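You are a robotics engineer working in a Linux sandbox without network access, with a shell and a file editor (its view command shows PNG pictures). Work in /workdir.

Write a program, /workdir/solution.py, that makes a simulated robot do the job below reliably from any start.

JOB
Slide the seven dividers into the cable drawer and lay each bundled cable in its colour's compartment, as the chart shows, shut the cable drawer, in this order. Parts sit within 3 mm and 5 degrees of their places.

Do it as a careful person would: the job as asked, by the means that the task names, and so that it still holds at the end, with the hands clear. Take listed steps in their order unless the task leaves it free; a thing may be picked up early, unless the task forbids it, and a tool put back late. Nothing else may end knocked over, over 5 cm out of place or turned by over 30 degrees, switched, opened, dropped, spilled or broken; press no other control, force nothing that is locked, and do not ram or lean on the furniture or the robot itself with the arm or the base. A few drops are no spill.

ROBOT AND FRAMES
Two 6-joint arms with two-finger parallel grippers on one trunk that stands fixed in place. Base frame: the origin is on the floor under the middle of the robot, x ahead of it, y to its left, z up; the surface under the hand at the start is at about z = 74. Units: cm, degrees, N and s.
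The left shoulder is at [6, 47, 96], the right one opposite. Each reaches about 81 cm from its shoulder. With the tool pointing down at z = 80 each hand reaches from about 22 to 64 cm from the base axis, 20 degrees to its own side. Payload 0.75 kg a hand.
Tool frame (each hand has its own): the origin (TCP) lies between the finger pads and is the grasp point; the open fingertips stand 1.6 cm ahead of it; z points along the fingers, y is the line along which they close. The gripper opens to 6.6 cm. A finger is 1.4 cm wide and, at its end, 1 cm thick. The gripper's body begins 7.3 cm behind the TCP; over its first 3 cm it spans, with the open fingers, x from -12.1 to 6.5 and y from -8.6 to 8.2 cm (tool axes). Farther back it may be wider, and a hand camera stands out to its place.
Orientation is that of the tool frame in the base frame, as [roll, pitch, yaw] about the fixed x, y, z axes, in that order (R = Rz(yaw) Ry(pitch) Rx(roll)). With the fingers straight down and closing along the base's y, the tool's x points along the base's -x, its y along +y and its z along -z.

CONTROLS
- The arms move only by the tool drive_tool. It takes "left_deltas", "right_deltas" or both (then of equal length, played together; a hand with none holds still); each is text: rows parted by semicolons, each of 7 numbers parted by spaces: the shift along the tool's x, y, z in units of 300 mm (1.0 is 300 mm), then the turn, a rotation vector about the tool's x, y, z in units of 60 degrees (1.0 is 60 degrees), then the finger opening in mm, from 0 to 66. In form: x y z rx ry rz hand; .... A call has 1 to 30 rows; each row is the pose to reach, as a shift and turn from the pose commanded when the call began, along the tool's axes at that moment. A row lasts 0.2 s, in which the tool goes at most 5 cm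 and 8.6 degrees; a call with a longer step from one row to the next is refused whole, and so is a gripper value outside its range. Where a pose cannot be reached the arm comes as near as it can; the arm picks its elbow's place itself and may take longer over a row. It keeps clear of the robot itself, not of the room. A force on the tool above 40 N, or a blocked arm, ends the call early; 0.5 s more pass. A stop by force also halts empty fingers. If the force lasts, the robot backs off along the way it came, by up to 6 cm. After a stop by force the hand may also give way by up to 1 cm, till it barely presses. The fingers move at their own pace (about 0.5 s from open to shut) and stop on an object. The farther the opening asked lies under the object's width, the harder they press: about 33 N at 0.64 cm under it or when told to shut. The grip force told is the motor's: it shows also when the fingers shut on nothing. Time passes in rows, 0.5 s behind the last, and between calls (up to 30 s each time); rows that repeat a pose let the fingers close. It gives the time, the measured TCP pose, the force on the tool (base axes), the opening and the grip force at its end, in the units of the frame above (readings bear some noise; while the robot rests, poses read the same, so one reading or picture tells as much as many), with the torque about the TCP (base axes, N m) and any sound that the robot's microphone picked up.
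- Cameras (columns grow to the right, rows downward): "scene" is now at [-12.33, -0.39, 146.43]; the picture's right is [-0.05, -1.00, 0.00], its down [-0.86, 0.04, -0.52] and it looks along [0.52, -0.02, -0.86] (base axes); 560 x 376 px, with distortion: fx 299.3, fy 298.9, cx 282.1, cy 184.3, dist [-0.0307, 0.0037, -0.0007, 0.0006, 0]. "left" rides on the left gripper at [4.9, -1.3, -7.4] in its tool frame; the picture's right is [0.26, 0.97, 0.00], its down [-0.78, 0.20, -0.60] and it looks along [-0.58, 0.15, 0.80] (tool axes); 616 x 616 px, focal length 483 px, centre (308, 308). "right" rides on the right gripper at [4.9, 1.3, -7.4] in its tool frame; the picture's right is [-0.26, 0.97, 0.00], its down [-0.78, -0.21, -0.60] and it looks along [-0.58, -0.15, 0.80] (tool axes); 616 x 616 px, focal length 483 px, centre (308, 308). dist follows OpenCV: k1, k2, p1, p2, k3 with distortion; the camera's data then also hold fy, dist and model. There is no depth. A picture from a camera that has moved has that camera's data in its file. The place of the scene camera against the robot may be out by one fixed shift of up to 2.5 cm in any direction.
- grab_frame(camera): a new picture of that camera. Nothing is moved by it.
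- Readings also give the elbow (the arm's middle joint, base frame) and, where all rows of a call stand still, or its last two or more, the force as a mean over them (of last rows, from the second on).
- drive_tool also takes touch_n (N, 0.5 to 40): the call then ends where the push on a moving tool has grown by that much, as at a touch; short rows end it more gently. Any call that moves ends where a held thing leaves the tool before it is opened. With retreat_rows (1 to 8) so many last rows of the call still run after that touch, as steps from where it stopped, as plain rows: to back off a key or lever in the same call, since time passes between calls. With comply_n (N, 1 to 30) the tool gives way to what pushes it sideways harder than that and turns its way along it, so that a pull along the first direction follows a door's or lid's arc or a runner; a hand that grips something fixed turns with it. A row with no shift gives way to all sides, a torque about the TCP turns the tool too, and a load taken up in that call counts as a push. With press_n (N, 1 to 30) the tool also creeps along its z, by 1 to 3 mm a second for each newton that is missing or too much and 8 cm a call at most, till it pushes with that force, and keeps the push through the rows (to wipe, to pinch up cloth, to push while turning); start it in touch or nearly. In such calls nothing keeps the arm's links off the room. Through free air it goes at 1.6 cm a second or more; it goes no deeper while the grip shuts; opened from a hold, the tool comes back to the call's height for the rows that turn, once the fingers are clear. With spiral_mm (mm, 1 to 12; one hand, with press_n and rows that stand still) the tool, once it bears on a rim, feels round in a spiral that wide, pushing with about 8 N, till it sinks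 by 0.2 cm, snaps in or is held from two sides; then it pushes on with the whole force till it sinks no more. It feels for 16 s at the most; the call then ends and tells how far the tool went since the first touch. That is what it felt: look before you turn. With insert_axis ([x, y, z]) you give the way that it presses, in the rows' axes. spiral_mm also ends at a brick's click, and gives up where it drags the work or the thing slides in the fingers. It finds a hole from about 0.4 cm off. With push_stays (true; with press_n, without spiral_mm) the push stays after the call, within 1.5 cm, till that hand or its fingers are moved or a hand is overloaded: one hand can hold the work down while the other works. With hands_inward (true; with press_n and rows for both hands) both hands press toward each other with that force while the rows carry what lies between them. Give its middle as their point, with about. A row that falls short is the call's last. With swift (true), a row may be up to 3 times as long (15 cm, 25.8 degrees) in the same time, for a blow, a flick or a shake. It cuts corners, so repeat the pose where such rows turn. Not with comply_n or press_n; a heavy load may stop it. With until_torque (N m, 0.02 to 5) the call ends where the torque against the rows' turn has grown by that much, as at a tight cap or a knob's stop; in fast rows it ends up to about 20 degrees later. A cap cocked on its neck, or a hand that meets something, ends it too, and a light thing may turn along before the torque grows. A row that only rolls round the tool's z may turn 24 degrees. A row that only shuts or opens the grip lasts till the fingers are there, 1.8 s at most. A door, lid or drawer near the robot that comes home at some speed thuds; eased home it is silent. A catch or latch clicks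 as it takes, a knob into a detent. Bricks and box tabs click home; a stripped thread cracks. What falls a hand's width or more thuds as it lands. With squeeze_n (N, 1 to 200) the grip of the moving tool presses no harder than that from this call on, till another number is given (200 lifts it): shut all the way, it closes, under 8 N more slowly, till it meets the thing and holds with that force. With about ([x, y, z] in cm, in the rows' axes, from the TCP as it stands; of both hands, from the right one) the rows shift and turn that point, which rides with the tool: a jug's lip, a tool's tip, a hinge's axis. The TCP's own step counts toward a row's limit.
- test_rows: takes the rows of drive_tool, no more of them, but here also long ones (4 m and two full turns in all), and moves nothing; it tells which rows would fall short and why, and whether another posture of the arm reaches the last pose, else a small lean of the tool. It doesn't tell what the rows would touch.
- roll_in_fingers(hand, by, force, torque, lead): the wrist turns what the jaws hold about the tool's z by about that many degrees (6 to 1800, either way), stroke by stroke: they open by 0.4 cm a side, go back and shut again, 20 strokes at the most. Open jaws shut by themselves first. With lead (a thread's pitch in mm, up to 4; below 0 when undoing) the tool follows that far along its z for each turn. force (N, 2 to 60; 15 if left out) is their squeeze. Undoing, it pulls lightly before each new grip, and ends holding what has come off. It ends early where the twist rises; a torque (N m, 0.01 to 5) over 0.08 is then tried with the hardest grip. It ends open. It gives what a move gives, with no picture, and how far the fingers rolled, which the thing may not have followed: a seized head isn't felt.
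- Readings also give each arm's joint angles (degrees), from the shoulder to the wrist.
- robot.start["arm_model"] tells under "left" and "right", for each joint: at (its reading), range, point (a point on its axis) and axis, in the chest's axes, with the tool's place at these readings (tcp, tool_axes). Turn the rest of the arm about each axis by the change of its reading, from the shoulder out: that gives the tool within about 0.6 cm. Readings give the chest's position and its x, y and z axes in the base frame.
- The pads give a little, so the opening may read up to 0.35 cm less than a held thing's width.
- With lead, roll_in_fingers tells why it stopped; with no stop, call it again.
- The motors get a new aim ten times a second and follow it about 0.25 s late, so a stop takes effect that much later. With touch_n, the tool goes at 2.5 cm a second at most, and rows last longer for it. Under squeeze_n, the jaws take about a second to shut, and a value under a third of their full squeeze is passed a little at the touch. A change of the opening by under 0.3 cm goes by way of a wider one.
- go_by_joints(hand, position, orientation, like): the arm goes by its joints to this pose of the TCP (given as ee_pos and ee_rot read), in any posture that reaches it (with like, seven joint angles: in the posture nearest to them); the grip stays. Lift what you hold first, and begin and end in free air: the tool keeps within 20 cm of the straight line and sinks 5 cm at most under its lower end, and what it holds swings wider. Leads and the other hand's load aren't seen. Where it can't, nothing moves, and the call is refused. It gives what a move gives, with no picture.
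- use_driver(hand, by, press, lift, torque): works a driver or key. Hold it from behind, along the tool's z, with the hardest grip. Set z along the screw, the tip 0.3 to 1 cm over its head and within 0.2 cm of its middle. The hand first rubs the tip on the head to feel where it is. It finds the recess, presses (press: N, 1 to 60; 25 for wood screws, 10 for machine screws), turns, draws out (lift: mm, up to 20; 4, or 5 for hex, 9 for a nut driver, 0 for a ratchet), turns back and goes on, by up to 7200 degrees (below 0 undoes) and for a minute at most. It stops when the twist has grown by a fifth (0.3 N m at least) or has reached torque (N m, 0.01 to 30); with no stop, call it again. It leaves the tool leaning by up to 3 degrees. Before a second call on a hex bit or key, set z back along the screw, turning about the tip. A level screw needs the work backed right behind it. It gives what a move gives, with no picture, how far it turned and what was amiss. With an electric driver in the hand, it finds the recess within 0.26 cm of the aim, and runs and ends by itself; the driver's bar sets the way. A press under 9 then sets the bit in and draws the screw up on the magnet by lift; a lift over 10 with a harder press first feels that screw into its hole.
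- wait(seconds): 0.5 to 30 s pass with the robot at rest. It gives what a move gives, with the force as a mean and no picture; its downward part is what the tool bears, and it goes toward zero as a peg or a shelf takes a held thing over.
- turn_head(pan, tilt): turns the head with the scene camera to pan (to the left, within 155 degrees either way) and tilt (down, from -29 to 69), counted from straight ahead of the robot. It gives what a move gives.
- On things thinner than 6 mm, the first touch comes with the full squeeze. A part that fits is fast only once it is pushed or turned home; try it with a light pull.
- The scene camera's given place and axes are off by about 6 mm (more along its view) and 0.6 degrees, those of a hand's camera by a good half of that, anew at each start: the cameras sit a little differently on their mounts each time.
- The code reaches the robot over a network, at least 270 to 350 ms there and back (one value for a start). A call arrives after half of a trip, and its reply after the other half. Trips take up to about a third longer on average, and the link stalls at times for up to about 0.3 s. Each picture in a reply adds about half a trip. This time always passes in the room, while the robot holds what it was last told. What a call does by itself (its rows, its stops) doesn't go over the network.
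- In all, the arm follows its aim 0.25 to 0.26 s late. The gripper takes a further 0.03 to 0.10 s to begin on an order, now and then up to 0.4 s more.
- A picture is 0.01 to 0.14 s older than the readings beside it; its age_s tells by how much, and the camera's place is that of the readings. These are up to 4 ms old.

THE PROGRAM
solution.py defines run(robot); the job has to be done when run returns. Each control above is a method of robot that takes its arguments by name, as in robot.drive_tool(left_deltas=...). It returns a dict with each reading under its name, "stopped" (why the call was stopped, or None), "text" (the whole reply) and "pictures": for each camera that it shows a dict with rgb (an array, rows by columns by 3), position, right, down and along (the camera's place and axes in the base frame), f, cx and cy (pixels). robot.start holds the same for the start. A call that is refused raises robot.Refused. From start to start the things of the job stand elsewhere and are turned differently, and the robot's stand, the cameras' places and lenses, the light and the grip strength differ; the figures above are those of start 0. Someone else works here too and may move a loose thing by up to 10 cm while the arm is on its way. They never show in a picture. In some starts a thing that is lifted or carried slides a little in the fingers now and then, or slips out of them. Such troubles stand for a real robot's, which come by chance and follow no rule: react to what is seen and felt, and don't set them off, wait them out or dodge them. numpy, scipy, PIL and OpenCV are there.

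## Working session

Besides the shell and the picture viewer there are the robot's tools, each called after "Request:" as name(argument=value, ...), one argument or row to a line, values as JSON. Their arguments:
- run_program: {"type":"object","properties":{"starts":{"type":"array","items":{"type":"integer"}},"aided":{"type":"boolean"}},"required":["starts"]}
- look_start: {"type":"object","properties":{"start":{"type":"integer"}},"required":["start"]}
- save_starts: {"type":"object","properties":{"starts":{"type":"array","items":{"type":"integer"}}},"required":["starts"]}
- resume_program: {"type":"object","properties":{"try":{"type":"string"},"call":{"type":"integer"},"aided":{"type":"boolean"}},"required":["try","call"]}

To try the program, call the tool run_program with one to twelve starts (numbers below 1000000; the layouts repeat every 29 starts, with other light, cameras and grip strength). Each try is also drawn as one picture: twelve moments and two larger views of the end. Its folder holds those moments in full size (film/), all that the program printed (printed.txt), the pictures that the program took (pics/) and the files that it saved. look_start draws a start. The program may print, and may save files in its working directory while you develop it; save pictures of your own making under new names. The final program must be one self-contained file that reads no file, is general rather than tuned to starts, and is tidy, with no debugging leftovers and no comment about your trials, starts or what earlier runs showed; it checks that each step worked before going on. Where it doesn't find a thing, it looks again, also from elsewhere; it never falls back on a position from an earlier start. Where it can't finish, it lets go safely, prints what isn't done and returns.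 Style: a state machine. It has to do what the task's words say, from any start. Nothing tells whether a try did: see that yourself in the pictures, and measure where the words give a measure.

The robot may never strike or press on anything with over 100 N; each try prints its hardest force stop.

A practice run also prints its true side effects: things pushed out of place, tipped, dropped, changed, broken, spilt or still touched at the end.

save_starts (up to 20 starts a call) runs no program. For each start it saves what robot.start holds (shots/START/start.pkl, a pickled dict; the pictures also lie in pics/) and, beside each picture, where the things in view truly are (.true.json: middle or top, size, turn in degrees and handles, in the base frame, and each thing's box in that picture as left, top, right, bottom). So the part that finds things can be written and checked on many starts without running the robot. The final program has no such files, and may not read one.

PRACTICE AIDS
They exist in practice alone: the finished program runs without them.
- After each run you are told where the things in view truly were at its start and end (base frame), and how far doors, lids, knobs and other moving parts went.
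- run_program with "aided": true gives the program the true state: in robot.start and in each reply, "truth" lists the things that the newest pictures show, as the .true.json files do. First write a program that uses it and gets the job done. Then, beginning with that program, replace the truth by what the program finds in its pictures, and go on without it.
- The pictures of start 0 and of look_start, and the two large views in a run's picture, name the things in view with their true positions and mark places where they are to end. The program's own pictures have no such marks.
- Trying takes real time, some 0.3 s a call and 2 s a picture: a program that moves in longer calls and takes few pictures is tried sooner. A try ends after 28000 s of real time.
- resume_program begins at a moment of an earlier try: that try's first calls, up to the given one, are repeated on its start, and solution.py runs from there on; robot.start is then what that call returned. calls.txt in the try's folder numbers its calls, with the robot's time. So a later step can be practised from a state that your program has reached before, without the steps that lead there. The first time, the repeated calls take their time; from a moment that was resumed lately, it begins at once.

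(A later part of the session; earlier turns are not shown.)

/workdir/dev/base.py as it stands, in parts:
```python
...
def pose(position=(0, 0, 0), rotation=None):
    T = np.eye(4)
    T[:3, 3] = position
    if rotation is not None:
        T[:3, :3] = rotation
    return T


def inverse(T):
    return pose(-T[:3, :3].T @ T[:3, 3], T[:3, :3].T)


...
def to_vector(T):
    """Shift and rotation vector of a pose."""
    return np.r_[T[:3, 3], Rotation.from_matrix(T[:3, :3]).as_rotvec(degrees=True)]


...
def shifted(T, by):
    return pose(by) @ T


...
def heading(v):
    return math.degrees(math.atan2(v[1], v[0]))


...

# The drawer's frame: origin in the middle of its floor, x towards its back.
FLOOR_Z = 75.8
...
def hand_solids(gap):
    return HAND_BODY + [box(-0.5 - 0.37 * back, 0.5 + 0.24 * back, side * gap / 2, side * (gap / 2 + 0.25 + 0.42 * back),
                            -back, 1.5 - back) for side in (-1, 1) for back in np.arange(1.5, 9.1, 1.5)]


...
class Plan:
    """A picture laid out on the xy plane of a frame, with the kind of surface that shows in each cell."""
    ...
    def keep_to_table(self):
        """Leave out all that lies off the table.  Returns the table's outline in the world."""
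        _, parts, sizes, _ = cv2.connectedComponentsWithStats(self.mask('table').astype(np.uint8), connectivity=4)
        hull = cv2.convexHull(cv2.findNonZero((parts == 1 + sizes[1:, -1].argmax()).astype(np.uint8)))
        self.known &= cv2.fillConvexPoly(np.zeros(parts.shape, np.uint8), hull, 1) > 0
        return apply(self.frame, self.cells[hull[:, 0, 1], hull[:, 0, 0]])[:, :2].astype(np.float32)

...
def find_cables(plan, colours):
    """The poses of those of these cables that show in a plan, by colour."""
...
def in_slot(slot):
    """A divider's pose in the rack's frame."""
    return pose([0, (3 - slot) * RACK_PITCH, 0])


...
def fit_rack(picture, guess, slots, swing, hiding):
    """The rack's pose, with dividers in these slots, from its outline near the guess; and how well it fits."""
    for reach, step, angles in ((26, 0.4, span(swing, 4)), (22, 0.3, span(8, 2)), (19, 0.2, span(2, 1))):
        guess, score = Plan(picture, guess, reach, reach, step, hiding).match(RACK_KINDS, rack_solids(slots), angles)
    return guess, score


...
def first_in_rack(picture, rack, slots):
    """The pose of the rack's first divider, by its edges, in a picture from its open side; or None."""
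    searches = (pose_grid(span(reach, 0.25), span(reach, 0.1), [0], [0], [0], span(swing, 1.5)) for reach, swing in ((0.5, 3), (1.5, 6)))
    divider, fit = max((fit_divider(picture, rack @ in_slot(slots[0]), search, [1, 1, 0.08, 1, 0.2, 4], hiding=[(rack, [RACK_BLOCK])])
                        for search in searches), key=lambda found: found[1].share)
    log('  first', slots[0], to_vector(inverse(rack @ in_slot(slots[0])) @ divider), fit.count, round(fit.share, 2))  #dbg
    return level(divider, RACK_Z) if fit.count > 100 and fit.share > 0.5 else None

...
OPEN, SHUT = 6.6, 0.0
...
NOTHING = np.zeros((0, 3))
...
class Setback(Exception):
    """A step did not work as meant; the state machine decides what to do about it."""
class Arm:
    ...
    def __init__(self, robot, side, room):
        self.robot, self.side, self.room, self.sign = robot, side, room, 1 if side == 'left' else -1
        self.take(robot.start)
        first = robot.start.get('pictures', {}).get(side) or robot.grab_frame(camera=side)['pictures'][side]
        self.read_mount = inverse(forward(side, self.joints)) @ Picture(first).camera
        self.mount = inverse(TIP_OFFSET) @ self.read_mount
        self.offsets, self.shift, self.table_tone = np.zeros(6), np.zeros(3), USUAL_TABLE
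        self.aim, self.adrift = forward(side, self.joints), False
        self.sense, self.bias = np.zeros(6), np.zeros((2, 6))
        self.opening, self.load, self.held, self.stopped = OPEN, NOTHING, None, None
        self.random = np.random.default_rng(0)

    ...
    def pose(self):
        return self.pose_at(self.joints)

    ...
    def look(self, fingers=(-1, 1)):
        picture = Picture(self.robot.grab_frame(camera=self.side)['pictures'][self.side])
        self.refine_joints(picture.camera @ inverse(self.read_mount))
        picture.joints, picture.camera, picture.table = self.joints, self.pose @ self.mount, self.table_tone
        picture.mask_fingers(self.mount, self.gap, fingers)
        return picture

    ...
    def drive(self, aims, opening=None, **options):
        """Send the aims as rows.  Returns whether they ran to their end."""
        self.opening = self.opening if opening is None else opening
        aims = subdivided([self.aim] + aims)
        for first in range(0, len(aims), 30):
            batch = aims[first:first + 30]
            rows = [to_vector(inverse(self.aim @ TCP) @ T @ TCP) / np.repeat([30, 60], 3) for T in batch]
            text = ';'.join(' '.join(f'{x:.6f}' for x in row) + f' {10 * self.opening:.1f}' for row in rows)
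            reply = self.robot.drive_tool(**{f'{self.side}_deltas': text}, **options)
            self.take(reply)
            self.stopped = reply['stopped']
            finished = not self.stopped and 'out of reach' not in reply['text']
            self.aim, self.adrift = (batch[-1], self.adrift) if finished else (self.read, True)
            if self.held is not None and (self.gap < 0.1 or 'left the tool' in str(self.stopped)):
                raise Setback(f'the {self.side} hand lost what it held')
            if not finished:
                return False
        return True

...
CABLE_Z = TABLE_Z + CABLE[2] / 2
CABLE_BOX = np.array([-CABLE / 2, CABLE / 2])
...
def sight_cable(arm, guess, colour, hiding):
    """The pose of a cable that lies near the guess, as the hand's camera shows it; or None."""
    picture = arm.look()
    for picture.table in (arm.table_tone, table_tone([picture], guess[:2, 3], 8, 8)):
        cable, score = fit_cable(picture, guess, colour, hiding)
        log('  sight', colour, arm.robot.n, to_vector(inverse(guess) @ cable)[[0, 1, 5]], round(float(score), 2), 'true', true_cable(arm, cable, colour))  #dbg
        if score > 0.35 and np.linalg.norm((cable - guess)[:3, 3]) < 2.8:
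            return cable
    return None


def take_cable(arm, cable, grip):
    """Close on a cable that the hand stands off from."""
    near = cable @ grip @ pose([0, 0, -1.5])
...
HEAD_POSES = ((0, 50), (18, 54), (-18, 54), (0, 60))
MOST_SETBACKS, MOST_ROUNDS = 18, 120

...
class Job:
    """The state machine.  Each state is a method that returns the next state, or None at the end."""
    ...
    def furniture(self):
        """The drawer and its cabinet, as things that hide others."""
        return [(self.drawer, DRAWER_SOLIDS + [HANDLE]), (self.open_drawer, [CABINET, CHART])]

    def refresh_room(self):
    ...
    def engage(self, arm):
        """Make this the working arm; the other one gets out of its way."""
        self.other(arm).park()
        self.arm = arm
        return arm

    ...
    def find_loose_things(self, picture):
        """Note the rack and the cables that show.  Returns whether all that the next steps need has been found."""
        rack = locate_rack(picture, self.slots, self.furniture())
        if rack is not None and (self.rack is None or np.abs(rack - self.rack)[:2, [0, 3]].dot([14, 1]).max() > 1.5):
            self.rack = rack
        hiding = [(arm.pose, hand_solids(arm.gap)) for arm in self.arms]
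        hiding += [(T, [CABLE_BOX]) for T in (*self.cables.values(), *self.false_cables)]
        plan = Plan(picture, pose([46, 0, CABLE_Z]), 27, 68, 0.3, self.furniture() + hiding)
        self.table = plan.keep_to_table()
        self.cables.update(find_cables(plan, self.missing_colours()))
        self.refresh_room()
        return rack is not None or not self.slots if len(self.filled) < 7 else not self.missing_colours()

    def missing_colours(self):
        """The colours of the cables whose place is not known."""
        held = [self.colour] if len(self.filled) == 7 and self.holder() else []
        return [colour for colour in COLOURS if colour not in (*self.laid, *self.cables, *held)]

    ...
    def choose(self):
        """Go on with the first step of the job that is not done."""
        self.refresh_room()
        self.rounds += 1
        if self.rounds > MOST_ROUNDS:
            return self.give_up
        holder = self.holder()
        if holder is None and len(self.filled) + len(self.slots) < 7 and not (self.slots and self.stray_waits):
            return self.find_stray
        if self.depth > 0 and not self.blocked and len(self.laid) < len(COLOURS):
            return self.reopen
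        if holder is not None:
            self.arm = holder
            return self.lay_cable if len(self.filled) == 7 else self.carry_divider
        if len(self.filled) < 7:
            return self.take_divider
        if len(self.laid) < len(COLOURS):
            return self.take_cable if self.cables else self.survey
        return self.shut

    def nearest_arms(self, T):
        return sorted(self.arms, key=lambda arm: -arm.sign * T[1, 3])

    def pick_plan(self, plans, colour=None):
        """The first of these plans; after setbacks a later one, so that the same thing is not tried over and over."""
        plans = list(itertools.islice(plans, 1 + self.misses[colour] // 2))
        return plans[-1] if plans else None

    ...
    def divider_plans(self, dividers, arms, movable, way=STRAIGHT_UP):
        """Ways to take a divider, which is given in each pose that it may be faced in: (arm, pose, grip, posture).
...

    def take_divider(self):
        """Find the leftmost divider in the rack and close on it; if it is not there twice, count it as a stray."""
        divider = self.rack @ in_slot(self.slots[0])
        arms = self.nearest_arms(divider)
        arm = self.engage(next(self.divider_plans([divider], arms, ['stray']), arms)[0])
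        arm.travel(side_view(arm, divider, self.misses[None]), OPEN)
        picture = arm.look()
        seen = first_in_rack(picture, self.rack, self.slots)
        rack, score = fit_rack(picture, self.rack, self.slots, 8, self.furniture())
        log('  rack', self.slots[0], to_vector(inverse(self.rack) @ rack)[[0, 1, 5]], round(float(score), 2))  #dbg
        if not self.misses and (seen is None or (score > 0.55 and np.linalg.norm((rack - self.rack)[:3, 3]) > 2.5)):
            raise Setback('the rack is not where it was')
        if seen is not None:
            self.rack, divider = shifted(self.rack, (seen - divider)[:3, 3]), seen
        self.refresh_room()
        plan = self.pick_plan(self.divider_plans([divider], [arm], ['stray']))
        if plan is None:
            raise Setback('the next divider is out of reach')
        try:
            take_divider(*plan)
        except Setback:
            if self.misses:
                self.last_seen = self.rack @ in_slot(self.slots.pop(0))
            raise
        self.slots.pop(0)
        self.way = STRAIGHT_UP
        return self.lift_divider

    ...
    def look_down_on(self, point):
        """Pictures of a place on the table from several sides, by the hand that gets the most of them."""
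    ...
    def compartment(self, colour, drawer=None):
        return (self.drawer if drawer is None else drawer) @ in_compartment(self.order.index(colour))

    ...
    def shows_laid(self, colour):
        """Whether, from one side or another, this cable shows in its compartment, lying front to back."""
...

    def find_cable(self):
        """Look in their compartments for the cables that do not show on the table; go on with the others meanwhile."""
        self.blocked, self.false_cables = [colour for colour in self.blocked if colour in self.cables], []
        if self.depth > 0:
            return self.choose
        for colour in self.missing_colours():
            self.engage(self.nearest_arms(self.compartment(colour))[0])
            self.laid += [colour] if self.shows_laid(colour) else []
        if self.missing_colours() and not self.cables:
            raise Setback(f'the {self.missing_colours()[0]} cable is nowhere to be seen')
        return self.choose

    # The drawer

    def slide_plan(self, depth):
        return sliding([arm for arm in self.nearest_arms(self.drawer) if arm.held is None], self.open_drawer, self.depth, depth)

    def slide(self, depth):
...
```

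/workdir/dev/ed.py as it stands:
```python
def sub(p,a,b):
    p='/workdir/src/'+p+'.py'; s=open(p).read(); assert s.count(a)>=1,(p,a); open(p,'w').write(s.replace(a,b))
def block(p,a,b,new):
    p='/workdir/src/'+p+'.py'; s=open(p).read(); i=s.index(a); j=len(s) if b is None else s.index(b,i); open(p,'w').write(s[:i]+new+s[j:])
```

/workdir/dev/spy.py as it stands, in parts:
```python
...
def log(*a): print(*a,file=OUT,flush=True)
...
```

```bash
cd /workdir && cat > /tmp/e.py <<'E'
import sys; sys.path.insert(0,'dev')
from ed import *
sub('g_arm','''        self.opening, self.load, self.held, self.stopped = OPEN, NOTHING, None, None
''','''        self.opening, self.load, self.held, self.stopped, self.knocks = OPEN, NOTHING, None, None, 0
''')
sub('g_arm','''            self.stopped = reply['stopped']
''','''            self.stopped = reply['stopped']
            self.knocks += 'force' in str(self.stopped)
''')
sub('j_job','MOST_SETBACKS, MOST_ROUNDS = 18, 120','MOST_SETBACKS, MOST_KNOCKS, MOST_ROUNDS = 18, 4, 120')
sub('j_job','''        if self.rounds > MOST_ROUNDS:''','''        if self.rounds > MOST_ROUNDS or sum(arm.knocks for arm in self.arms) > MOST_KNOCKS:''')
sub('j_job','''        picture = arm.look()
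        seen = first_in_rack(picture, self.rack, self.slots)
        rack, score = fit_rack(picture, self.rack, self.slots, 8, self.furniture())
        log('  rack', self.slots[0], to_vector(inverse(self.rack) @ rack)[[0, 1, 5]], round(float(score), 2))  #dbg
        if not self.misses and (seen is None or (score > 0.55 and np.linalg.norm((rack - self.rack)[:3, 3]) > 2.5)):
            raise Setback('the rack is not where it was')
        if seen is not None:
            self.rack, divider = shifted(self.rack, (seen - divider)[:3, 3]), seen
        self.refresh_room()
        plan = self.pick_plan(self.divider_plans([divider], [arm], ['stray']))
''','''        plan = self.pick_plan(self.divider_plans([self.sight_rack(arm.look())], [arm], ['stray']))
''')
sub('j_job','''    def take_divider(self):
''','''    def sight_rack(self, picture):
        """Correct the rack's pose by a hand's picture.  Returns the pose of its first divider."""
        seen = first_in_rack(picture, self.rack, self.slots)
        rack, score = fit_rack(picture, self.rack, self.slots, 24 if seen is None else 4, self.furniture())
        log('  rack', self.slots[0], to_vector(inverse(self.rack) @ rack)[[0, 1, 5]], round(float(score), 2))  #dbg
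        if not self.misses and (seen is None or (score > 0.55 and np.linalg.norm((rack - self.rack)[:3, 3]) > 2.5)):
            raise Setback('the rack is not where it was')
        if seen is None and score > 0.55:
            seen = first_in_rack(picture, rack, self.slots)
            self.rack = self.rack if seen is None else rack
        divider = self.rack @ in_slot(self.slots[0])
        if seen is not None:
            self.rack, divider = shifted(self.rack, (seen - divider)[:3, 3]), seen
        self.refresh_room()
        return divider

    def take_divider(self):
''')
sub('j_job','''        hiding = [(arm.pose, hand_solids(arm.gap)) for arm in self.arms]
        hiding += [(T, [CABLE_BOX]) for T in (*self.cables.values(), *self.false_cables)]
        plan = Plan(picture, pose([46, 0, CABLE_Z]), 27, 68, 0.3, self.furniture() + hiding)
        self.table = plan.keep_to_table()
        self.cables.update(find_cables(plan, self.missing_colours()))
        self.refresh_room()
        return rack is not None or not self.slots if len(self.filled) < 7 else not self.missing_colours()
''','''        self.table = self.note_cables(picture, [46, 0], 27, 68, [(arm.pose, hand_solids(arm.gap)) for arm in self.arms])
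        return rack is not None or not self.slots if len(self.filled) < 7 else not self.missing_colours()

    def note_cables(self, picture, middle, half_x, half_y, hiding=()):
        """Note the missing cables that show on this part of the table.  Returns the part's outline."""
        known = [(T, [CABLE_BOX]) for T in (*self.cables.values(), *self.false_cables)]
        plan = Plan(picture, pose([*middle, CABLE_Z]), half_x, half_y, 0.3, [*self.furniture(), *known, *hiding])
        outline = plan.keep_to_table()
        self.cables.update(find_cables(plan, self.missing_colours()))
        self.refresh_room()
        return outline
''')
block('j_job','    def find_cable(self):','    # The drawer','''    def find_cable(self):
        """Look with the hands for the cables that the head does not see: in their compartments, then along the table."""
        self.blocked, self.false_cables = [colour for colour in self.blocked if colour in self.cables], []
        if self.depth > 0:
            return self.choose
        for colour in self.missing_colours():
            self.engage(self.nearest_arms(self.compartment(colour))[0])
            self.laid += [colour] if self.shows_laid(colour) else []
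        for y in range(50, -51, -20):
            middle = [self.open_drawer[0, 3] - 20, y]
            for picture in self.look_down_on([*middle, CABLE_Z]) if self.missing_colours() else []:
                self.note_cables(picture, middle, 16, 16)
        if self.missing_colours() and not self.cables:
            raise Setback(f'the {self.missing_colours()[0]} cable is nowhere to be seen')
        return self.choose

''')
E
python3 /tmp/e.py; sh dev/mk.sh; cat dev/spy.py; cat dev/build.sh dev/final.sh; ls dev/x_*
```

```text
import pickle, time
np.set_printoptions(precision=2,suppress=True,linewidth=190)
OUT=open('log.txt','w'); LOG=[]
def log(*a): print(*a,file=OUT,flush=True)
class Spy:
    def __init__(s,r): s.r=r; s.start=r.start; s.Refused=r.Refused; s.truth=r.start.get('truth'); s.D0=(things(s.truth or [],'cable drawer') or [{'centre':None}])[0]['centre']; s.n=0; s.t=0; s.grabs=0
    def __getattr__(s,k):
        def f(**kw):
            o=getattr(s.r,k)(**kw); s.n+=1; s.t=o.get('time',s.t)
            if k=='grab_frame': s.truth=o.get('truth'); s.pic=o['pictures'][kw['camera']]; s.pic['index']=s.grabs; s.pic['truth']=s.truth; s.grabs+=1
            elif o.get('stopped') or 'reach' in o['text'] or 'ound' in o['text']: log('   !!',s.n,k,o.get('stopped'),[l for l in o['text'].split('\n') if 'reach' in l or 'ound' in l])
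            return o
        return f
def things(t,name): return [x for x in (t if isinstance(t,list) else t['things']) if x['name']==name]
def eul(T): return Rotation.from_matrix(T[:3,:3]).as_euler('xyz',degrees=True)
def true_divider(arm,k):
    r=arm.robot
    if not r.truth or r.D0 is None: return None
    p=np.array([r.D0[0]+1.8,r.D0[1]+groove_y(k),FLOOR_Z+2]); c=things(r.truth,'divider')
    if not c: return None
    t=min(c,key=lambda x:np.linalg.norm(x['centre']-p)); return np.r_[t['centre']-p,t['yaw']%180-90,t['foot_top_z'][1]-t['foot_top_z'][0]-4]
DUMP=open('dump.pkl','wb')
class Ref:
    pass
def slim(x):
    if isinstance(x,list) and x and isinstance(x[0],Picture): return ('PICS',[slim(p) for p in x])
    if isinstance(x,Picture): return ('PIC',dict({k:v for k,v in x.__dict__.items() if k not in('rgb','free')},free=np.packbits(x.free),shape=x.free.shape))
    if isinstance(x,np.ndarray) and x.ndim==3 and len(x)>200: return ('GRID',next((k for k,v in globals().items() if v is x),None))
    return x
def dump(tag,*a,**k): pickle.dump((tag,[slim(x) for x in a],{n:slim(x) for n,x in k.items()}),DUMP); DUMP.flush()
def dumped(name):
    f=globals()[name]
    def g(*a,**k): dump(name,*a,**k); return f(*a,**k)
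    globals()[name]=g
for n_ in ('fit_divider','fit_drawer','fit_cable','fit_laid_cable','fit_rack','first_in_rack','track_drawer','find_stray_divider'):
    if n_ in globals(): dumped(n_)
_init=Picture.__init__
def _init2(s,d): _init(s,d); s.index=d.get('index'); s.truth=d.get('truth')
Picture.__init__=_init2
def true_offset(arm,G):
    c=things(arm.robot.truth or [],'divider')
    if not c: return None
    t=min(c,key=lambda x:np.linalg.norm(x['centre']-G[:3,3])); return np.r_[apply(inverse(G),t['centre']),wrap(t['yaw']+90-heading(G[:3,0]),180)]

JOB=[]
def to_true(): 
    j=JOB[0]; d=j.robot.D0; return pose([d[0]+1.8,d[1],FLOOR_Z])@inverse(j.open_drawer)
def true_cable(arm,G,colour):
    c=things(arm.robot.truth or [],'bundled cable')
    if not c or arm.robot.D0 is None: return None
    G=to_true()@G; t=min(c,key=lambda x:np.linalg.norm(x['centre']-G[:3,3])); return np.r_[apply(inverse(G),t['centre']),wrap(t['yaw']-heading(G[:3,0]),180),t['foot_top_z'][1]-t['foot_top_z'][0]]
def true_laid(arm,colour): return true_cable(arm,JOB[0].compartment(colour),colour)
_to=true_offset
def true_offset(arm,G): return None if arm.robot.D0 is None else _to(arm,to_true()@G)
def true_stray(arm,G):
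    c=things(arm.robot.truth or [],'divider')
    if not c or arm.robot.D0 is None: return None
    G=to_true()@G; t=min(c,key=lambda x:np.linalg.norm(x['centre']-G[:3,3])); return np.array(t['centre']),t['centre']-G[:3,3],t['yaw'],t['tilt'],t['foot_top_z']
def save_state(job):
    st={k:(job.arms.index(v) if isinstance(v,Arm) else v) for k,v in job.__dict__.items() if k not in('robot','room','arms','uncalibrated','gentle_grips')}
    pickle.dump((st,[{k:v for k,v in a.__dict__.items() if k not in('robot','room')} for a in job.arms],job.room.groups,job.robot.D0),open(f'state{job.robot.n}.pkl','wb'))
def load_state(job,blob):
    st,arms,job.room.groups,job.robot.D0=pickle.loads(blob); job.__dict__.update(st); job.uncalibrated=[]; job.arm=None if job.arm is None else job.arms[job.arm]
    for a,d in zip(job.arms,arms): a.__dict__.update(d)
def dev_setup(job): pass
def dev_run(job):
    import traceback
    JOB.append(job); dev_setup(job)
    try: job.run()
    except Exception: log(traceback.format_exc()); print(traceback.format_exc()[-400:])
def note_bug(t):
    import traceback
    if not isinstance(t,Setback): log('BUG',traceback.format_exc()); print('BUG')
#!/bin/sh
cd /workdir && cat src/*.py > dev/base.py && cat dev/base.py dev/spy.py "$@" > solution.py && python3 -m py_compile solution.py && (python3 -m pyflakes solution.py 2>/dev/null | grep -v redefinition; true)
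#!/bin/sh
# tidy build: the sources without the lines that are marked for development
cd /workdir && cat src/*.py | grep -v '#dbg$' | python3 -c "
import sys,re
s=sys.stdin.read(); s=re.sub(r'\n{4,}','\n\n\n',s).rstrip()+'\n'; open('solution.py','w').write(s)" && python3 -m py_compile solution.py && (python3 -m pyflakes solution.py 2>/dev/null; true)
dev/x_cab.py
dev/x_data.py
dev/x_data2.py
dev/x_drop.py
dev/x_dropdata.py
dev/x_hook.py
dev/x_ins.py
dev/x_probe.py
dev/x_push.py
dev/x_rack.py
dev/x_reach.py
dev/x_sing.py
dev/x_slide.py
```

```bash
cd /workdir && cat dev/x_cab.py; (time (python3 dev/t_head.py 0 1100 > /tmp/h0.txt & python3 dev/t_head.py 1 1100 > /tmp/h1.txt; wait)) 2>&1 | grep real; cat /tmp/h0.txt /tmp/h1.txt | sort | sed 's/|.*//' | awk 'NF>1'
```

```text
_choose=Job.choose
def choose(self):
    if len(self.filled)<7:
        self.filled=list(range(7)); self.room.put('full rack',self.rack,rack_solids(range(7))); self.slots=[]
    return _choose(self)
Job.choose=choose
MOST_SETBACKS=4
real	3m30.179s
 [ 0.    0.09  0.19  0.22]]
 [ 0.01  0.06  0.07  0.13  0.21]]
 [ 0.01  0.08  0.16  0.24]]
 [ 0.01  0.14  0.19  0.26]]
 [ 0.01  0.16  0.17  0.23]]
 [ 0.02  0.07  0.18  0.21]]
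 [ 0.02  0.07  0.18  0.23]]
 [ 0.02  0.09  0.17  0.23]]
 [ 0.02  0.11  0.14  0.23]]
 [ 0.03  0.09  0.11  0.16  0.24]]
 [ 0.03  0.1   0.15  0.22]]
 [ 0.04  0.1   0.16  0.21]]
 [ 0.04  0.13  0.16  0.23]]
 [ 0.04  0.15  0.16  0.24]]
 [ 0.04  0.18  0.24]]
 [ 0.05  0.11  0.15  0.21]]
 [ 0.05  0.12  0.14  0.2   0.24]]
 [ 0.05  0.19  0.24]]
 [ 0.06  0.08  0.12  0.17  0.24]]
 [ 0.06  0.1   0.2   0.21  0.24]]
 [ 0.06  0.12  0.15  0.21]]
 [ 0.06  0.17  0.21]]
 [ 0.06  0.17  0.23]]
 [ 0.06  0.17  0.24]]
 [ 0.06  0.18  0.2 ]]
 [ 0.06  0.18  0.27]]
 [ 0.07  0.14  0.17  0.2 ]]
 [ 0.07  0.17  0.2 ]]
 [ 0.07  0.18  0.23]]
 [ 0.07  0.19  0.21]]
 [ 0.07  0.21  0.28]]
 [ 0.08  0.13  0.17  0.26]]
 [ 0.08  0.14  0.17  0.24]]
 [ 0.08  0.14  0.19  0.22]]
 [ 0.08  0.16  0.24]]
 [ 0.08  0.17  0.19  0.23]]
 [ 0.08  0.18  0.24]]
 [ 0.08  0.19  0.24]]
 [ 0.09  0.1   0.17  0.18  0.26]]
 [ 0.09  0.11  0.17  0.26]]
 [ 0.09  0.12  0.18  0.25]]
 [ 0.09  0.17  0.23]]
 [ 0.09  0.17  0.23]]
 [ 0.09  0.17  0.24]]
 [ 0.09  0.18  0.23]]
 [ 0.09  0.18  0.26]]
 [ 0.09  0.19  0.19  0.26]]
 [ 0.09  0.21  0.29]]
 [ 0.1   0.1   0.16  0.22]]
 [ 0.1   0.11  0.12  0.17  0.24]]
 [ 0.1   0.11  0.18  0.26]]
 [ 0.1   0.12  0.18  0.23]]
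 [ 0.1   0.17  0.22]]
 [ 0.1   0.17  0.24]]
 [ 0.1   0.18  0.23]]
 [ 0.1   0.19  0.22]]
 [ 0.1   0.19  0.26]]
 [ 0.1   0.2   0.26]]
 [ 0.11  0.12  0.16  0.18  0.22]]
 [ 0.11  0.13  0.19  0.24]]
 [ 0.11  0.13  0.2   0.29]]
 [ 0.11  0.16  0.19  0.22  0.25]]
 [ 0.11  0.16  0.21]]
 [ 0.11  0.16  0.22]]
 [ 0.11  0.19  0.24]]
 [ 0.11  0.2   0.22  0.29]]
 [ 0.12  0.13  0.17  0.17  0.25]]
 [ 0.12  0.15  0.24]]
 [ 0.12  0.17  0.24]]
 [ 0.12  0.19  0.2   0.27]]
 [ 0.13  0.16  0.25]]
 [ 0.13  0.17  0.23]]
 [ 0.14  0.15  0.23]]
 [ 0.14  0.17  0.2   0.23  0.26]]
 [ 0.14  0.18  0.24]]
 [ 0.14  0.23  0.25]]
 [ 0.15  0.15  0.23]]
 [ 0.15  0.18  0.25]]
 [ 0.15  0.19  0.25]]
 [ 0.15  0.2   0.22]]
 [ 0.16  0.19  0.27]]
 [ 0.17  0.19  0.23]]
 [ 0.18  0.22  0.24]]
 [-0.01  0.03  0.16  0.22  0.22]]
 [-0.02  0.04  0.1   0.17  0.22]]
 [-0.02  0.07  0.17  0.18  0.23]]
 [-0.02  0.12  0.17  0.23]]
 [-0.03  0.07  0.18  0.23]]
 [-0.03  0.08  0.17  0.25]]
 [-0.04  0.08  0.16  0.22]]
 [-0.04 -0.    0.12  0.17  0.21]]
 [-0.05  0.12  0.16  0.23]]
 [-0.06  0.08  0.15  0.22]]
 [-0.08  0.09  0.15  0.16  0.21]]
 [-0.08  0.09  0.18  0.22]]
 [-0.09 -0.03  0.12  0.2   0.23]]
 [-0.1   0.    0.1   0.18  0.21]]
 [-0.13  0.02  0.12  0.16  0.23]]
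 [-0.16 -0.02  0.08  0.16  0.21]]
 [-0.18  0.03  0.09  0.17  0.21]]
1005 nodrawer yellow e3.0 s0.47 v1.0 
1006 blue e0.2 s0.50 v1.0 
1013 nodrawer 
1017 red e0.6 s0.40 v1.0 
1031 yellow e0.1 s0.51 v1.0 
1035 blue e0.4 s0.53 v1.0 
1037 yellow e0.2 s0.54 v1.0 
1038 yellow e0.2 s0.51 v1.0 
1042 nodrawer yellow e1.3 s0.53 v1.0 
1058 yellow e0.6 s0.51 v1.0 
1071 yellow e1.3 s0.48 v1.0 
1072 yellow e0.2 s0.52 v1.0 
1075 yellow e0.4 s0.49 v1.0 
1077 yellow e0.3 s0.52 v1.0 
1087 yellow e0.1 s0.53 v1.0 
1092 yellow e1.0 s0.38 v1.0 
1095 yellow e0.5 s0.49 v1.0 
1097 nodrawer 
```

```bash
cd /workdir && cat > dev/x_blind.py <<'E'
_note=Job.note_cables
def note_cables(self,picture,middle,hx,hy,hiding=()):
    before=set(self.cables); o=_note(self,picture,middle,hx,hy,hiding)
    if hy>60:
        for c in ('yellow','white','black'):
            if c in self.cables and c not in before: log('  HIDDEN',c,self.cables[c][:2,3],round(heading(self.cables[c][:3,0]))); del self.cables[c]
    else: log('  SWEEP',self.robot.n,middle,{c:(self.cables[c][:2,3],round(heading(self.cables[c][:3,0]))) for c in self.cables if c not in before})
    return o
Job.note_cables=note_cables
E
sh dev/build.sh dev/x_cab.py dev/x_blind.py
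```

```text
(no output)
```

Request:
run_program(
  starts=[620212,904551,1035,2041],
)

```text
start 620212: the program ran to its end; ended at 828 s after 374 calls; force stops 0; side effects: none; picture: runs/047_start620212/film.png
truly, at the start (base frame, cm): divider middle [34.4, -27.3, 76.6], turned -82.0 degrees; divider middle [34.9, -30.4, 76.6], turned -82.0 degrees; divider middle [35.3, -33.5, 76.6], turned -82.0 degrees; divider middle [35.7, -36.5, 76.6], turned -82.0 degrees; divider middle [36.2, -39.6, 76.6], turned -82.0 degrees; divider middle [36.6, -42.7, 76.6], turned -82.0 degrees; divider middle [37.0, -45.7, 76.6], turned -82.0 degrees; bundled cable middle [37.2, -5.2, 75.1], turned -170.0 degrees; bundled cable middle [32.9, -20.9, 75.1], turned -4.0 degrees; bundled cable middle [37.5, 17.9, 75.1], turned -119.0 degrees; bundled cable middle [38.4, -12.0, 75.1], turned 178.0 degrees; bundled cable middle [28.9, 10.7, 75.1], turned -80.0 degrees; bundled cable middle [31.0, 45.7, 75.1], turned 107.0 degrees; bundled cable middle [34.3, 30.7, 75.1], turned -123.0 degrees; bundled cable middle [38.8, 3.9, 75.1], turned 29.0 degrees; cable drawer middle [53.4, -6.5, 77.1], slid to 17.0 (shut 0.0, open 17.0)
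truly, at the end (base frame, cm): divider middle [34.4, -27.3, 76.6], turned -82.0 degrees; divider middle [34.9, -30.4, 76.6], turned -82.0 degrees; divider middle [35.3, -33.5, 76.6], turned -82.0 degrees; divider middle [35.7, -36.5, 76.6], turned -82.0 degrees; divider middle [36.2, -39.6, 76.6], turned -82.0 degrees; divider middle [36.6, -42.7, 76.6], turned -82.0 degrees; divider middle [37.0, -45.7, 76.6], turned -82.0 degrees; bundled cable middle [37.2, -5.2, 75.1], turned -170.0 degrees; bundled cable middle [54.5, 8.5, 76.9], turned -177.0 degrees; bundled cable middle [54.8, 2.2, 76.9], turned 179.0 degrees; bundled cable middle [54.4, -3.5, 76.9], turned 179.0 degrees; bundled cable middle [54.8, -9.4, 76.9], turned -178.0 degrees; bundled cable middle [54.9, -15.2, 76.9], turned -3.0 degrees; bundled cable middle [55.0, -21.3, 76.9], turned -177.0 degrees; bundled cable middle [54.8, -27.6, 76.9], turned -2.0 degrees; cable drawer middle [53.4, -6.5, 77.1], slid to 17.0 (shut 0.0, open 17.0)
truly, parts that move: cable drawer slides from 0 (shut) to 170 (open) mm: 170 at the start, 170 to 170 on the way, 170 at the end
take_cable: the white cable is not where it was
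take_cable: the white cable is not where it was
take_cable: the white cable is not where it was
take_cable: the white cable is not where it was
Not done: the white cable, shutting the drawer

start 904551: the program ran to its end; ended at 754 s after 324 calls; force stops 0; side effects: none; picture: runs/047_start904551/film.png
truly, at the start (base frame, cm): divider middle [42.0, -35.0, 76.6], turned -68.0 degrees; divider middle [43.1, -37.9, 76.6], turned -68.0 degrees; divider middle [44.2, -40.8, 76.6], turned -68.0 degrees; divider middle [45.4, -43.7, 76.6], turned -68.0 degrees; divider middle [46.5, -46.5, 76.6], turned -68.0 degrees; divider middle [47.7, -49.4, 76.6], turned -68.0 degrees; divider middle [48.8, -52.3, 76.6], turned -68.0 degrees; bundled cable middle [39.7, -9.3, 75.1], turned 171.0 degrees; bundled cable middle [45.8, -26.3, 75.1], turned 7.0 degrees; bundled cable middle [31.4, 33.3, 75.1], turned 66.0 degrees; bundled cable middle [41.4, -18.9, 75.1], turned 6.0 degrees; bundled cable middle [45.3, 7.7, 75.1], turned 4.0 degrees; bundled cable middle [36.8, 15.1, 75.1], turned 18.0 degrees; bundled cable middle [35.0, -0.4, 75.1], turned -26.0 degrees; bundled cable middle [41.3, 29.7, 75.1], turned -135.0 degrees; cable drawer middle [58.4, -11.5, 77.1], slid to 17.0 (shut 0.0, open 17.0)
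truly, at the end (base frame, cm): divider middle [42.0, -35.0, 76.6], turned -68.0 degrees; divider middle [43.1, -37.9, 76.6], turned -68.0 degrees; divider middle [44.2, -40.8, 76.6], turned -68.0 degrees; divider middle [45.4, -43.7, 76.6], turned -68.0 degrees; divider middle [46.5, -46.5, 76.6], turned -68.0 degrees; divider middle [47.7, -49.4, 76.6], turned -68.0 degrees; divider middle [48.8, -52.3, 76.6], turned -68.0 degrees; bundled cable middle [77.3, -20.2, 76.9], turned 1.0 degrees; cable drawer middle [75.4, -11.5, 77.1], slid to -0.0 (shut 0.0, open 17.0); slotted block middle [45.4, -43.7, 74.9], turned -68.0 degrees; gadget plug middle [49.5, 59.6, 74.4], turned -90.0 degrees
truly, parts that move: cable drawer slides from 0 (shut) to 170 (open) mm: 170 at the start, -0 to 170 on the way, -0 at the end
Done.

start 1035: the program ran to its end; ended at 671 s after 303 calls; force stops 0; side effects: none; picture: runs/047_start1035/film.png
truly, at the start (base frame, cm): divider middle [36.9, -15.2, 76.6], turned -95.0 degrees; divider middle [36.7, -18.2, 76.6], turned -95.0 degrees; divider middle [36.4, -21.3, 76.6], turned -95.0 degrees; divider middle [36.1, -24.4, 76.6], turned -95.0 degrees; divider middle [35.8, -27.5, 76.6], turned -95.0 degrees; divider middle [35.6, -30.6, 76.6], turned -95.0 degrees; divider middle [35.3, -33.7, 76.6], turned -95.0 degrees; bundled cable middle [31.2, 9.2, 75.1], turned 170.0 degrees; bundled cable middle [38.8, -2.7, 75.1], turned 168.0 degrees; bundled cable middle [45.3, 41.8, 75.1], turned 137.0 degrees; bundled cable middle [33.5, 3.7, 75.1], turned -180.0 degrees; bundled cable middle [40.4, 21.9, 75.1], turned -13.0 degrees; bundled cable middle [32.6, 40.6, 75.1], turned -68.0 degrees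; bundled cable middle [28.4, 20.5, 75.1], turned -99.0 degrees; bundled cable middle [37.9, 30.0, 75.1], turned -26.0 degrees; cable drawer middle [53.4, 8.5, 77.1], slid to 17.0 (shut 0.0, open 17.0)
truly, at the end (base frame, cm): divider middle [36.9, -15.2, 76.6], turned -95.0 degrees; divider middle [36.7, -18.2, 76.6], turned -95.0 degrees; divider middle [36.4, -21.3, 76.6], turned -95.0 degrees; divider middle [36.1, -24.4, 76.6], turned -95.0 degrees; divider middle [35.8, -27.5, 76.6], turned -95.0 degrees; divider middle [35.6, -30.6, 76.6], turned -95.0 degrees; divider middle [35.3, -33.7, 76.6], turned -95.0 degrees; bundled cable middle [31.2, 9.3, 75.1], turned 173.0 degrees; bundled cable middle [55.0, 23.5, 76.9], turned -177.0 degrees; bundled cable middle [55.2, 17.4, 76.9], turned -179.0 degrees; bundled cable middle [55.0, 11.8, 76.9], turned 180.0 degrees; bundled cable middle [55.2, 5.5, 76.9], turned -2.0 degrees; bundled cable middle [55.3, -0.4, 76.9], turned -179.0 degrees; bundled cable middle [54.9, -6.3, 76.9], turned -179.0 degrees; bundled cable middle [54.5, -12.4, 76.9], turned -1.0 degrees; cable drawer middle [53.4, 8.5, 77.1], slid to 17.0 (shut 0.0, open 17.0)
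truly, parts that move: cable drawer slides from 0 (shut) to 170 (open) mm: 170 at the start, 170 to 170 on the way, 170 at the end
take_cable: the white cable is not where it was
take_cable: the white cable is not where it was
take_cable: the white cable is not where it was
take_cable: the white cable is not where it was
Not done: the white cable, shutting the drawer

start 2041: the program ran to its end; ended at 538 s after 237 calls; force stops 0; side effects: none; picture: runs/047_start2041/film.png
truly, at the start (base frame, cm): divider middle [36.2, -10.2, 76.6], turned -78.0 degrees; divider middle [36.8, -13.2, 76.6], turned -78.0 degrees; divider middle [37.4, -16.2, 76.6], turned -78.0 degrees; divider middle [38.1, -19.3, 76.6], turned -78.0 degrees; divider middle [38.7, -22.3, 76.6], turned -78.0 degrees; divider middle [39.4, -25.3, 76.6], turned -78.0 degrees; divider middle [40.0, -28.3, 76.6], turned -78.0 degrees; bundled cable middle [28.6, 18.7, 75.1], turned -68.0 degrees; bundled cable middle [40.8, -2.9, 75.1], turned -176.0 degrees; bundled cable middle [46.4, 44.3, 75.1], turned -76.0 degrees; bundled cable middle [35.6, 5.4, 75.1], turned -136.0 degrees; bundled cable middle [43.6, 54.0, 75.1], turned 16.0 degrees; bundled cable middle [30.4, 32.3, 75.1], turned -18.0 degrees; bundled cable middle [38.9, 16.2, 75.1], turned -148.0 degrees; bundled cable middle [34.7, 46.7, 75.1], turned 176.0 degrees; cable drawer middle [53.4, 13.5, 77.1], slid to 17.0 (shut 0.0, open 17.0)
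truly, at the end (base frame, cm): divider middle [36.2, -10.2, 76.6], turned -78.0 degrees; divider middle [36.8, -13.2, 76.6], turned -78.0 degrees; divider middle [37.4, -16.2, 76.6], turned -78.0 degrees; divider middle [38.1, -19.3, 76.6], turned -78.0 degrees; divider middle [38.7, -22.3, 76.6], turned -78.0 degrees; divider middle [39.4, -25.3, 76.6], turned -78.0 degrees; divider middle [40.0, -28.3, 76.6], turned -78.0 degrees; bundled cable middle [72.0, 22.6, 76.9], turned -3.0 degrees; bundled cable middle [71.6, 16.9, 76.9], turned 176.0 degrees; bundled cable middle [72.0, 10.9, 76.9], turned 0.0 degrees; bundled cable middle [71.6, 4.8, 76.9], turned 1.0 degrees; bundled cable middle [71.5, -1.4, 76.9], turned -179.0 degrees; bundled cable middle [71.7, -7.4, 76.9], turned -176.0 degrees; cable drawer middle [70.4, 13.5, 77.1], slid to -0.0 (shut 0.0, open 17.0); slotted block middle [38.1, -19.3, 74.9], turned -78.0 degrees
truly, parts that move: cable drawer slides from 0 (shut) to 170 (open) mm: 170 at the start, -0 to 170 on the way, -0 at the end
Done.
```

```bash
cd /workdir; for r in 047_start620212 047_start1035 047_start904551 047_start2041; do echo == $r; grep -E "HIDDEN|SWEEP|SETBACK|sight (white|yellow|black)" runs/$r/log.txt | grep -v "{}" | sed -E 's/array//g; s/ +/ /g' | awk '!/HIDDEN/ || n++<3' | cut -c1-150 | head -24; done
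```

```text
== 047_start620212
 HIDDEN yellow [31.9 42.9] 102
 HIDDEN white [37.9 -7.5] 6
 HIDDEN black [37.9 15.3] 60
 SWEEP 175 [np.float64(35.68592570249726), 50] {'white': (([38.09, 43.1 ]), 132)}
 SWEEP 181 [np.float64(35.68592570249726), 30] {'black': (([38.69, 15.6 ]), 66)}
 SWEEP 181 [np.float64(35.68592570249726), 30] {'yellow': (([32.09, 43.5 ]), 102)}
 sight white 183 [ 5.9 0.1 -3. ] 0.25 true None
 sight white 183 [ 5.9 0.1 -3. ] 0.25 true None
SETBACK take_cable the white cable is not where it was 183
 SWEEP 221 [np.float64(35.68592570249726), 50] {'white': (([36.89, 35. ]), 0)}
 SWEEP 221 [np.float64(35.68592570249726), 50] {'yellow': (([32.69, 42.8 ]), 108)}
 SWEEP 227 [np.float64(35.68592570249726), 30] {'black': (([38.69, 15.6 ]), 66)}
 sight white 229 [-0.4 6.8 0. ] 0.23 true None
 sight white 229 [-0.4 6.8 0. ] 0.23 true None
SETBACK take_cable the white cable is not where it was 229
 SWEEP 267 [np.float64(35.68592570249726), 50] {'white': (([40.49, 43.4 ]), 126)}
 SWEEP 267 [np.float64(35.68592570249726), 50] {'yellow': (([32.39, 43.1 ]), 102)}
 SWEEP 273 [np.float64(35.68592570249726), 30] {'black': (([38.69, 15.6 ]), 66)}
 sight white 275 [ -8.1 -6.2 -18. ] 0.0 true None
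 sight white 275 [ -8.1 -6.2 -18. ] 0.0 true None
SETBACK take_cable the white cable is not where it was 275
 SWEEP 313 [np.float64(35.68592570249726), 50] {'white': (([34.49, 34.7 ]), 120)}
 SWEEP 313 [np.float64(35.68592570249726), 50] {'yellow': (([32.69, 42.2 ]), 102)}
 SWEEP 319 [np.float64(35.68592570249726), 30] {'black': (([38.69, 15.6 ]), 66)}
== 047_start1035
 HIDDEN yellow [31. 41.7] 114
 HIDDEN white [29.8 9.9] 168
 HIDDEN black [43.6 42.3] 138
 SWEEP 173 [np.float64(33.45537505257344), 50] {'yellow': (([31.36, 41. ]), 114), 'black': (([43.96, 42.5 ]), 138), 'white': (([27.46, 54.2 ]), 66)}
 sight white 175 [ 8.5 -3. 27. ] 0.05 true None
 sight white 175 [ 8.5 -3. 27. ] 0.05 true None
SETBACK take_cable the white cable is not where it was 175
 SWEEP 212 [np.float64(33.45537505257344), 50] {'yellow': (([31.36, 41. ]), 114), 'black': (([43.96, 42.5 ]), 138)}
 SWEEP 212 [np.float64(33.45537505257344), 50] {'white': (([26.56, 47.3 ]), 30)}
 sight black 214 [ 0.2 -0.2 0. ] 0.77 true None
 sight yellow 230 [ 0.6 0.3 -1. ] 0.66 true None
 sight white 247 [ 8.1 -3.2 28. ] 0.04 true None
 sight white 247 [ 8.1 -3.2 28. ] 0.04 true None
SETBACK take_cable the white cable is not where it was 247
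 SWEEP 271 [np.float64(33.45537505257344), 50] {'white': (([27.16, 54.2 ]), 66)}
 sight white 273 [ 8.3 -2.7 27. ] 0.08 true None
 sight white 273 [ 8.3 -2.7 27. ] 0.08 true None
SETBACK take_cable the white cable is not where it was 273
 SWEEP 297 [np.float64(33.45537505257344), 50] {'white': (([27.46, 53.3 ]), 60)}
 sight white 299 [ 7.9 -2.4 28. ] 0.04 true None
 sight white 299 [ 7.9 -2.4 28. ] 0.04 true None
SETBACK take_cable the white cable is not where it was 299
== 047_start904551
 HIDDEN yellow [35.8 15.6] 18
 HIDDEN white [39.1 -9. ] 174
 HIDDEN black [30.4 33.9] 66
 SWEEP 187 [np.float64(39.2229263288397), 50] {'black': (([31.42, 34.1 ]), 72)}
 SWEEP 193 [np.float64(39.2229263288397), 30] {'yellow': (([36.22, 15.9 ]), 6)}
 SWEEP 206 [np.float64(39.2229263288397), -10] {'white': (([38.92, -8.8 ]), 168)}
 sight white 209 [0.1 0.2 3. ] 0.73 true None
 sight white 212 [-0.2 -0.2 -0. ] 0.68 true None
 sight white 226 [0.3 0.2 4. ] 0.69 true None
 sight black 242 [-0.2 0.6 0. ] 0.8 true None
 sight black 256 [ 2. -0.2 -1. ] 0.6 true None
 sight black 258 [-1.6 0.1 1. ] 0.61 true None
 sight black 261 [ 1.9 -0.1 -1. ] 0.58 true None
 sight black 263 [-1.9 0.1 1. ] 0.59 true None
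 sight black 266 [ 0.2 -0.1 1. ] 0.63 true None
 sight yellow 283 [ 0.2 -0. 12. ] 0.74 true None
 sight yellow 285 [-0.1 0. -0. ] 0.68 true None
 sight yellow 299 [ 0.1 -0.3 4. ] 0.65 true None
== 047_start2041
 HIDDEN yellow [29.8 31.8] 162
 HIDDEN white [28. 18.] 108
 HIDDEN black [45.7 43.2] 102
 SWEEP 172 [np.float64(34.45118588012203), 50] {'black': (([45.85, 43.4 ]), 108)}
 SWEEP 178 [np.float64(34.45118588012203), 30] {'yellow': (([29.65, 31.5 ]), 162), 'white': (([28.15, 18.6 ]), 114)}
 sight white 180 [-0.1 0.5 0. ] 0.66 true None
 sight black 196 [ 0.1 -0. 0. ] 0.77 true None
 sight yellow 212 [0.4 0. 0. ] 0.77 true None
```

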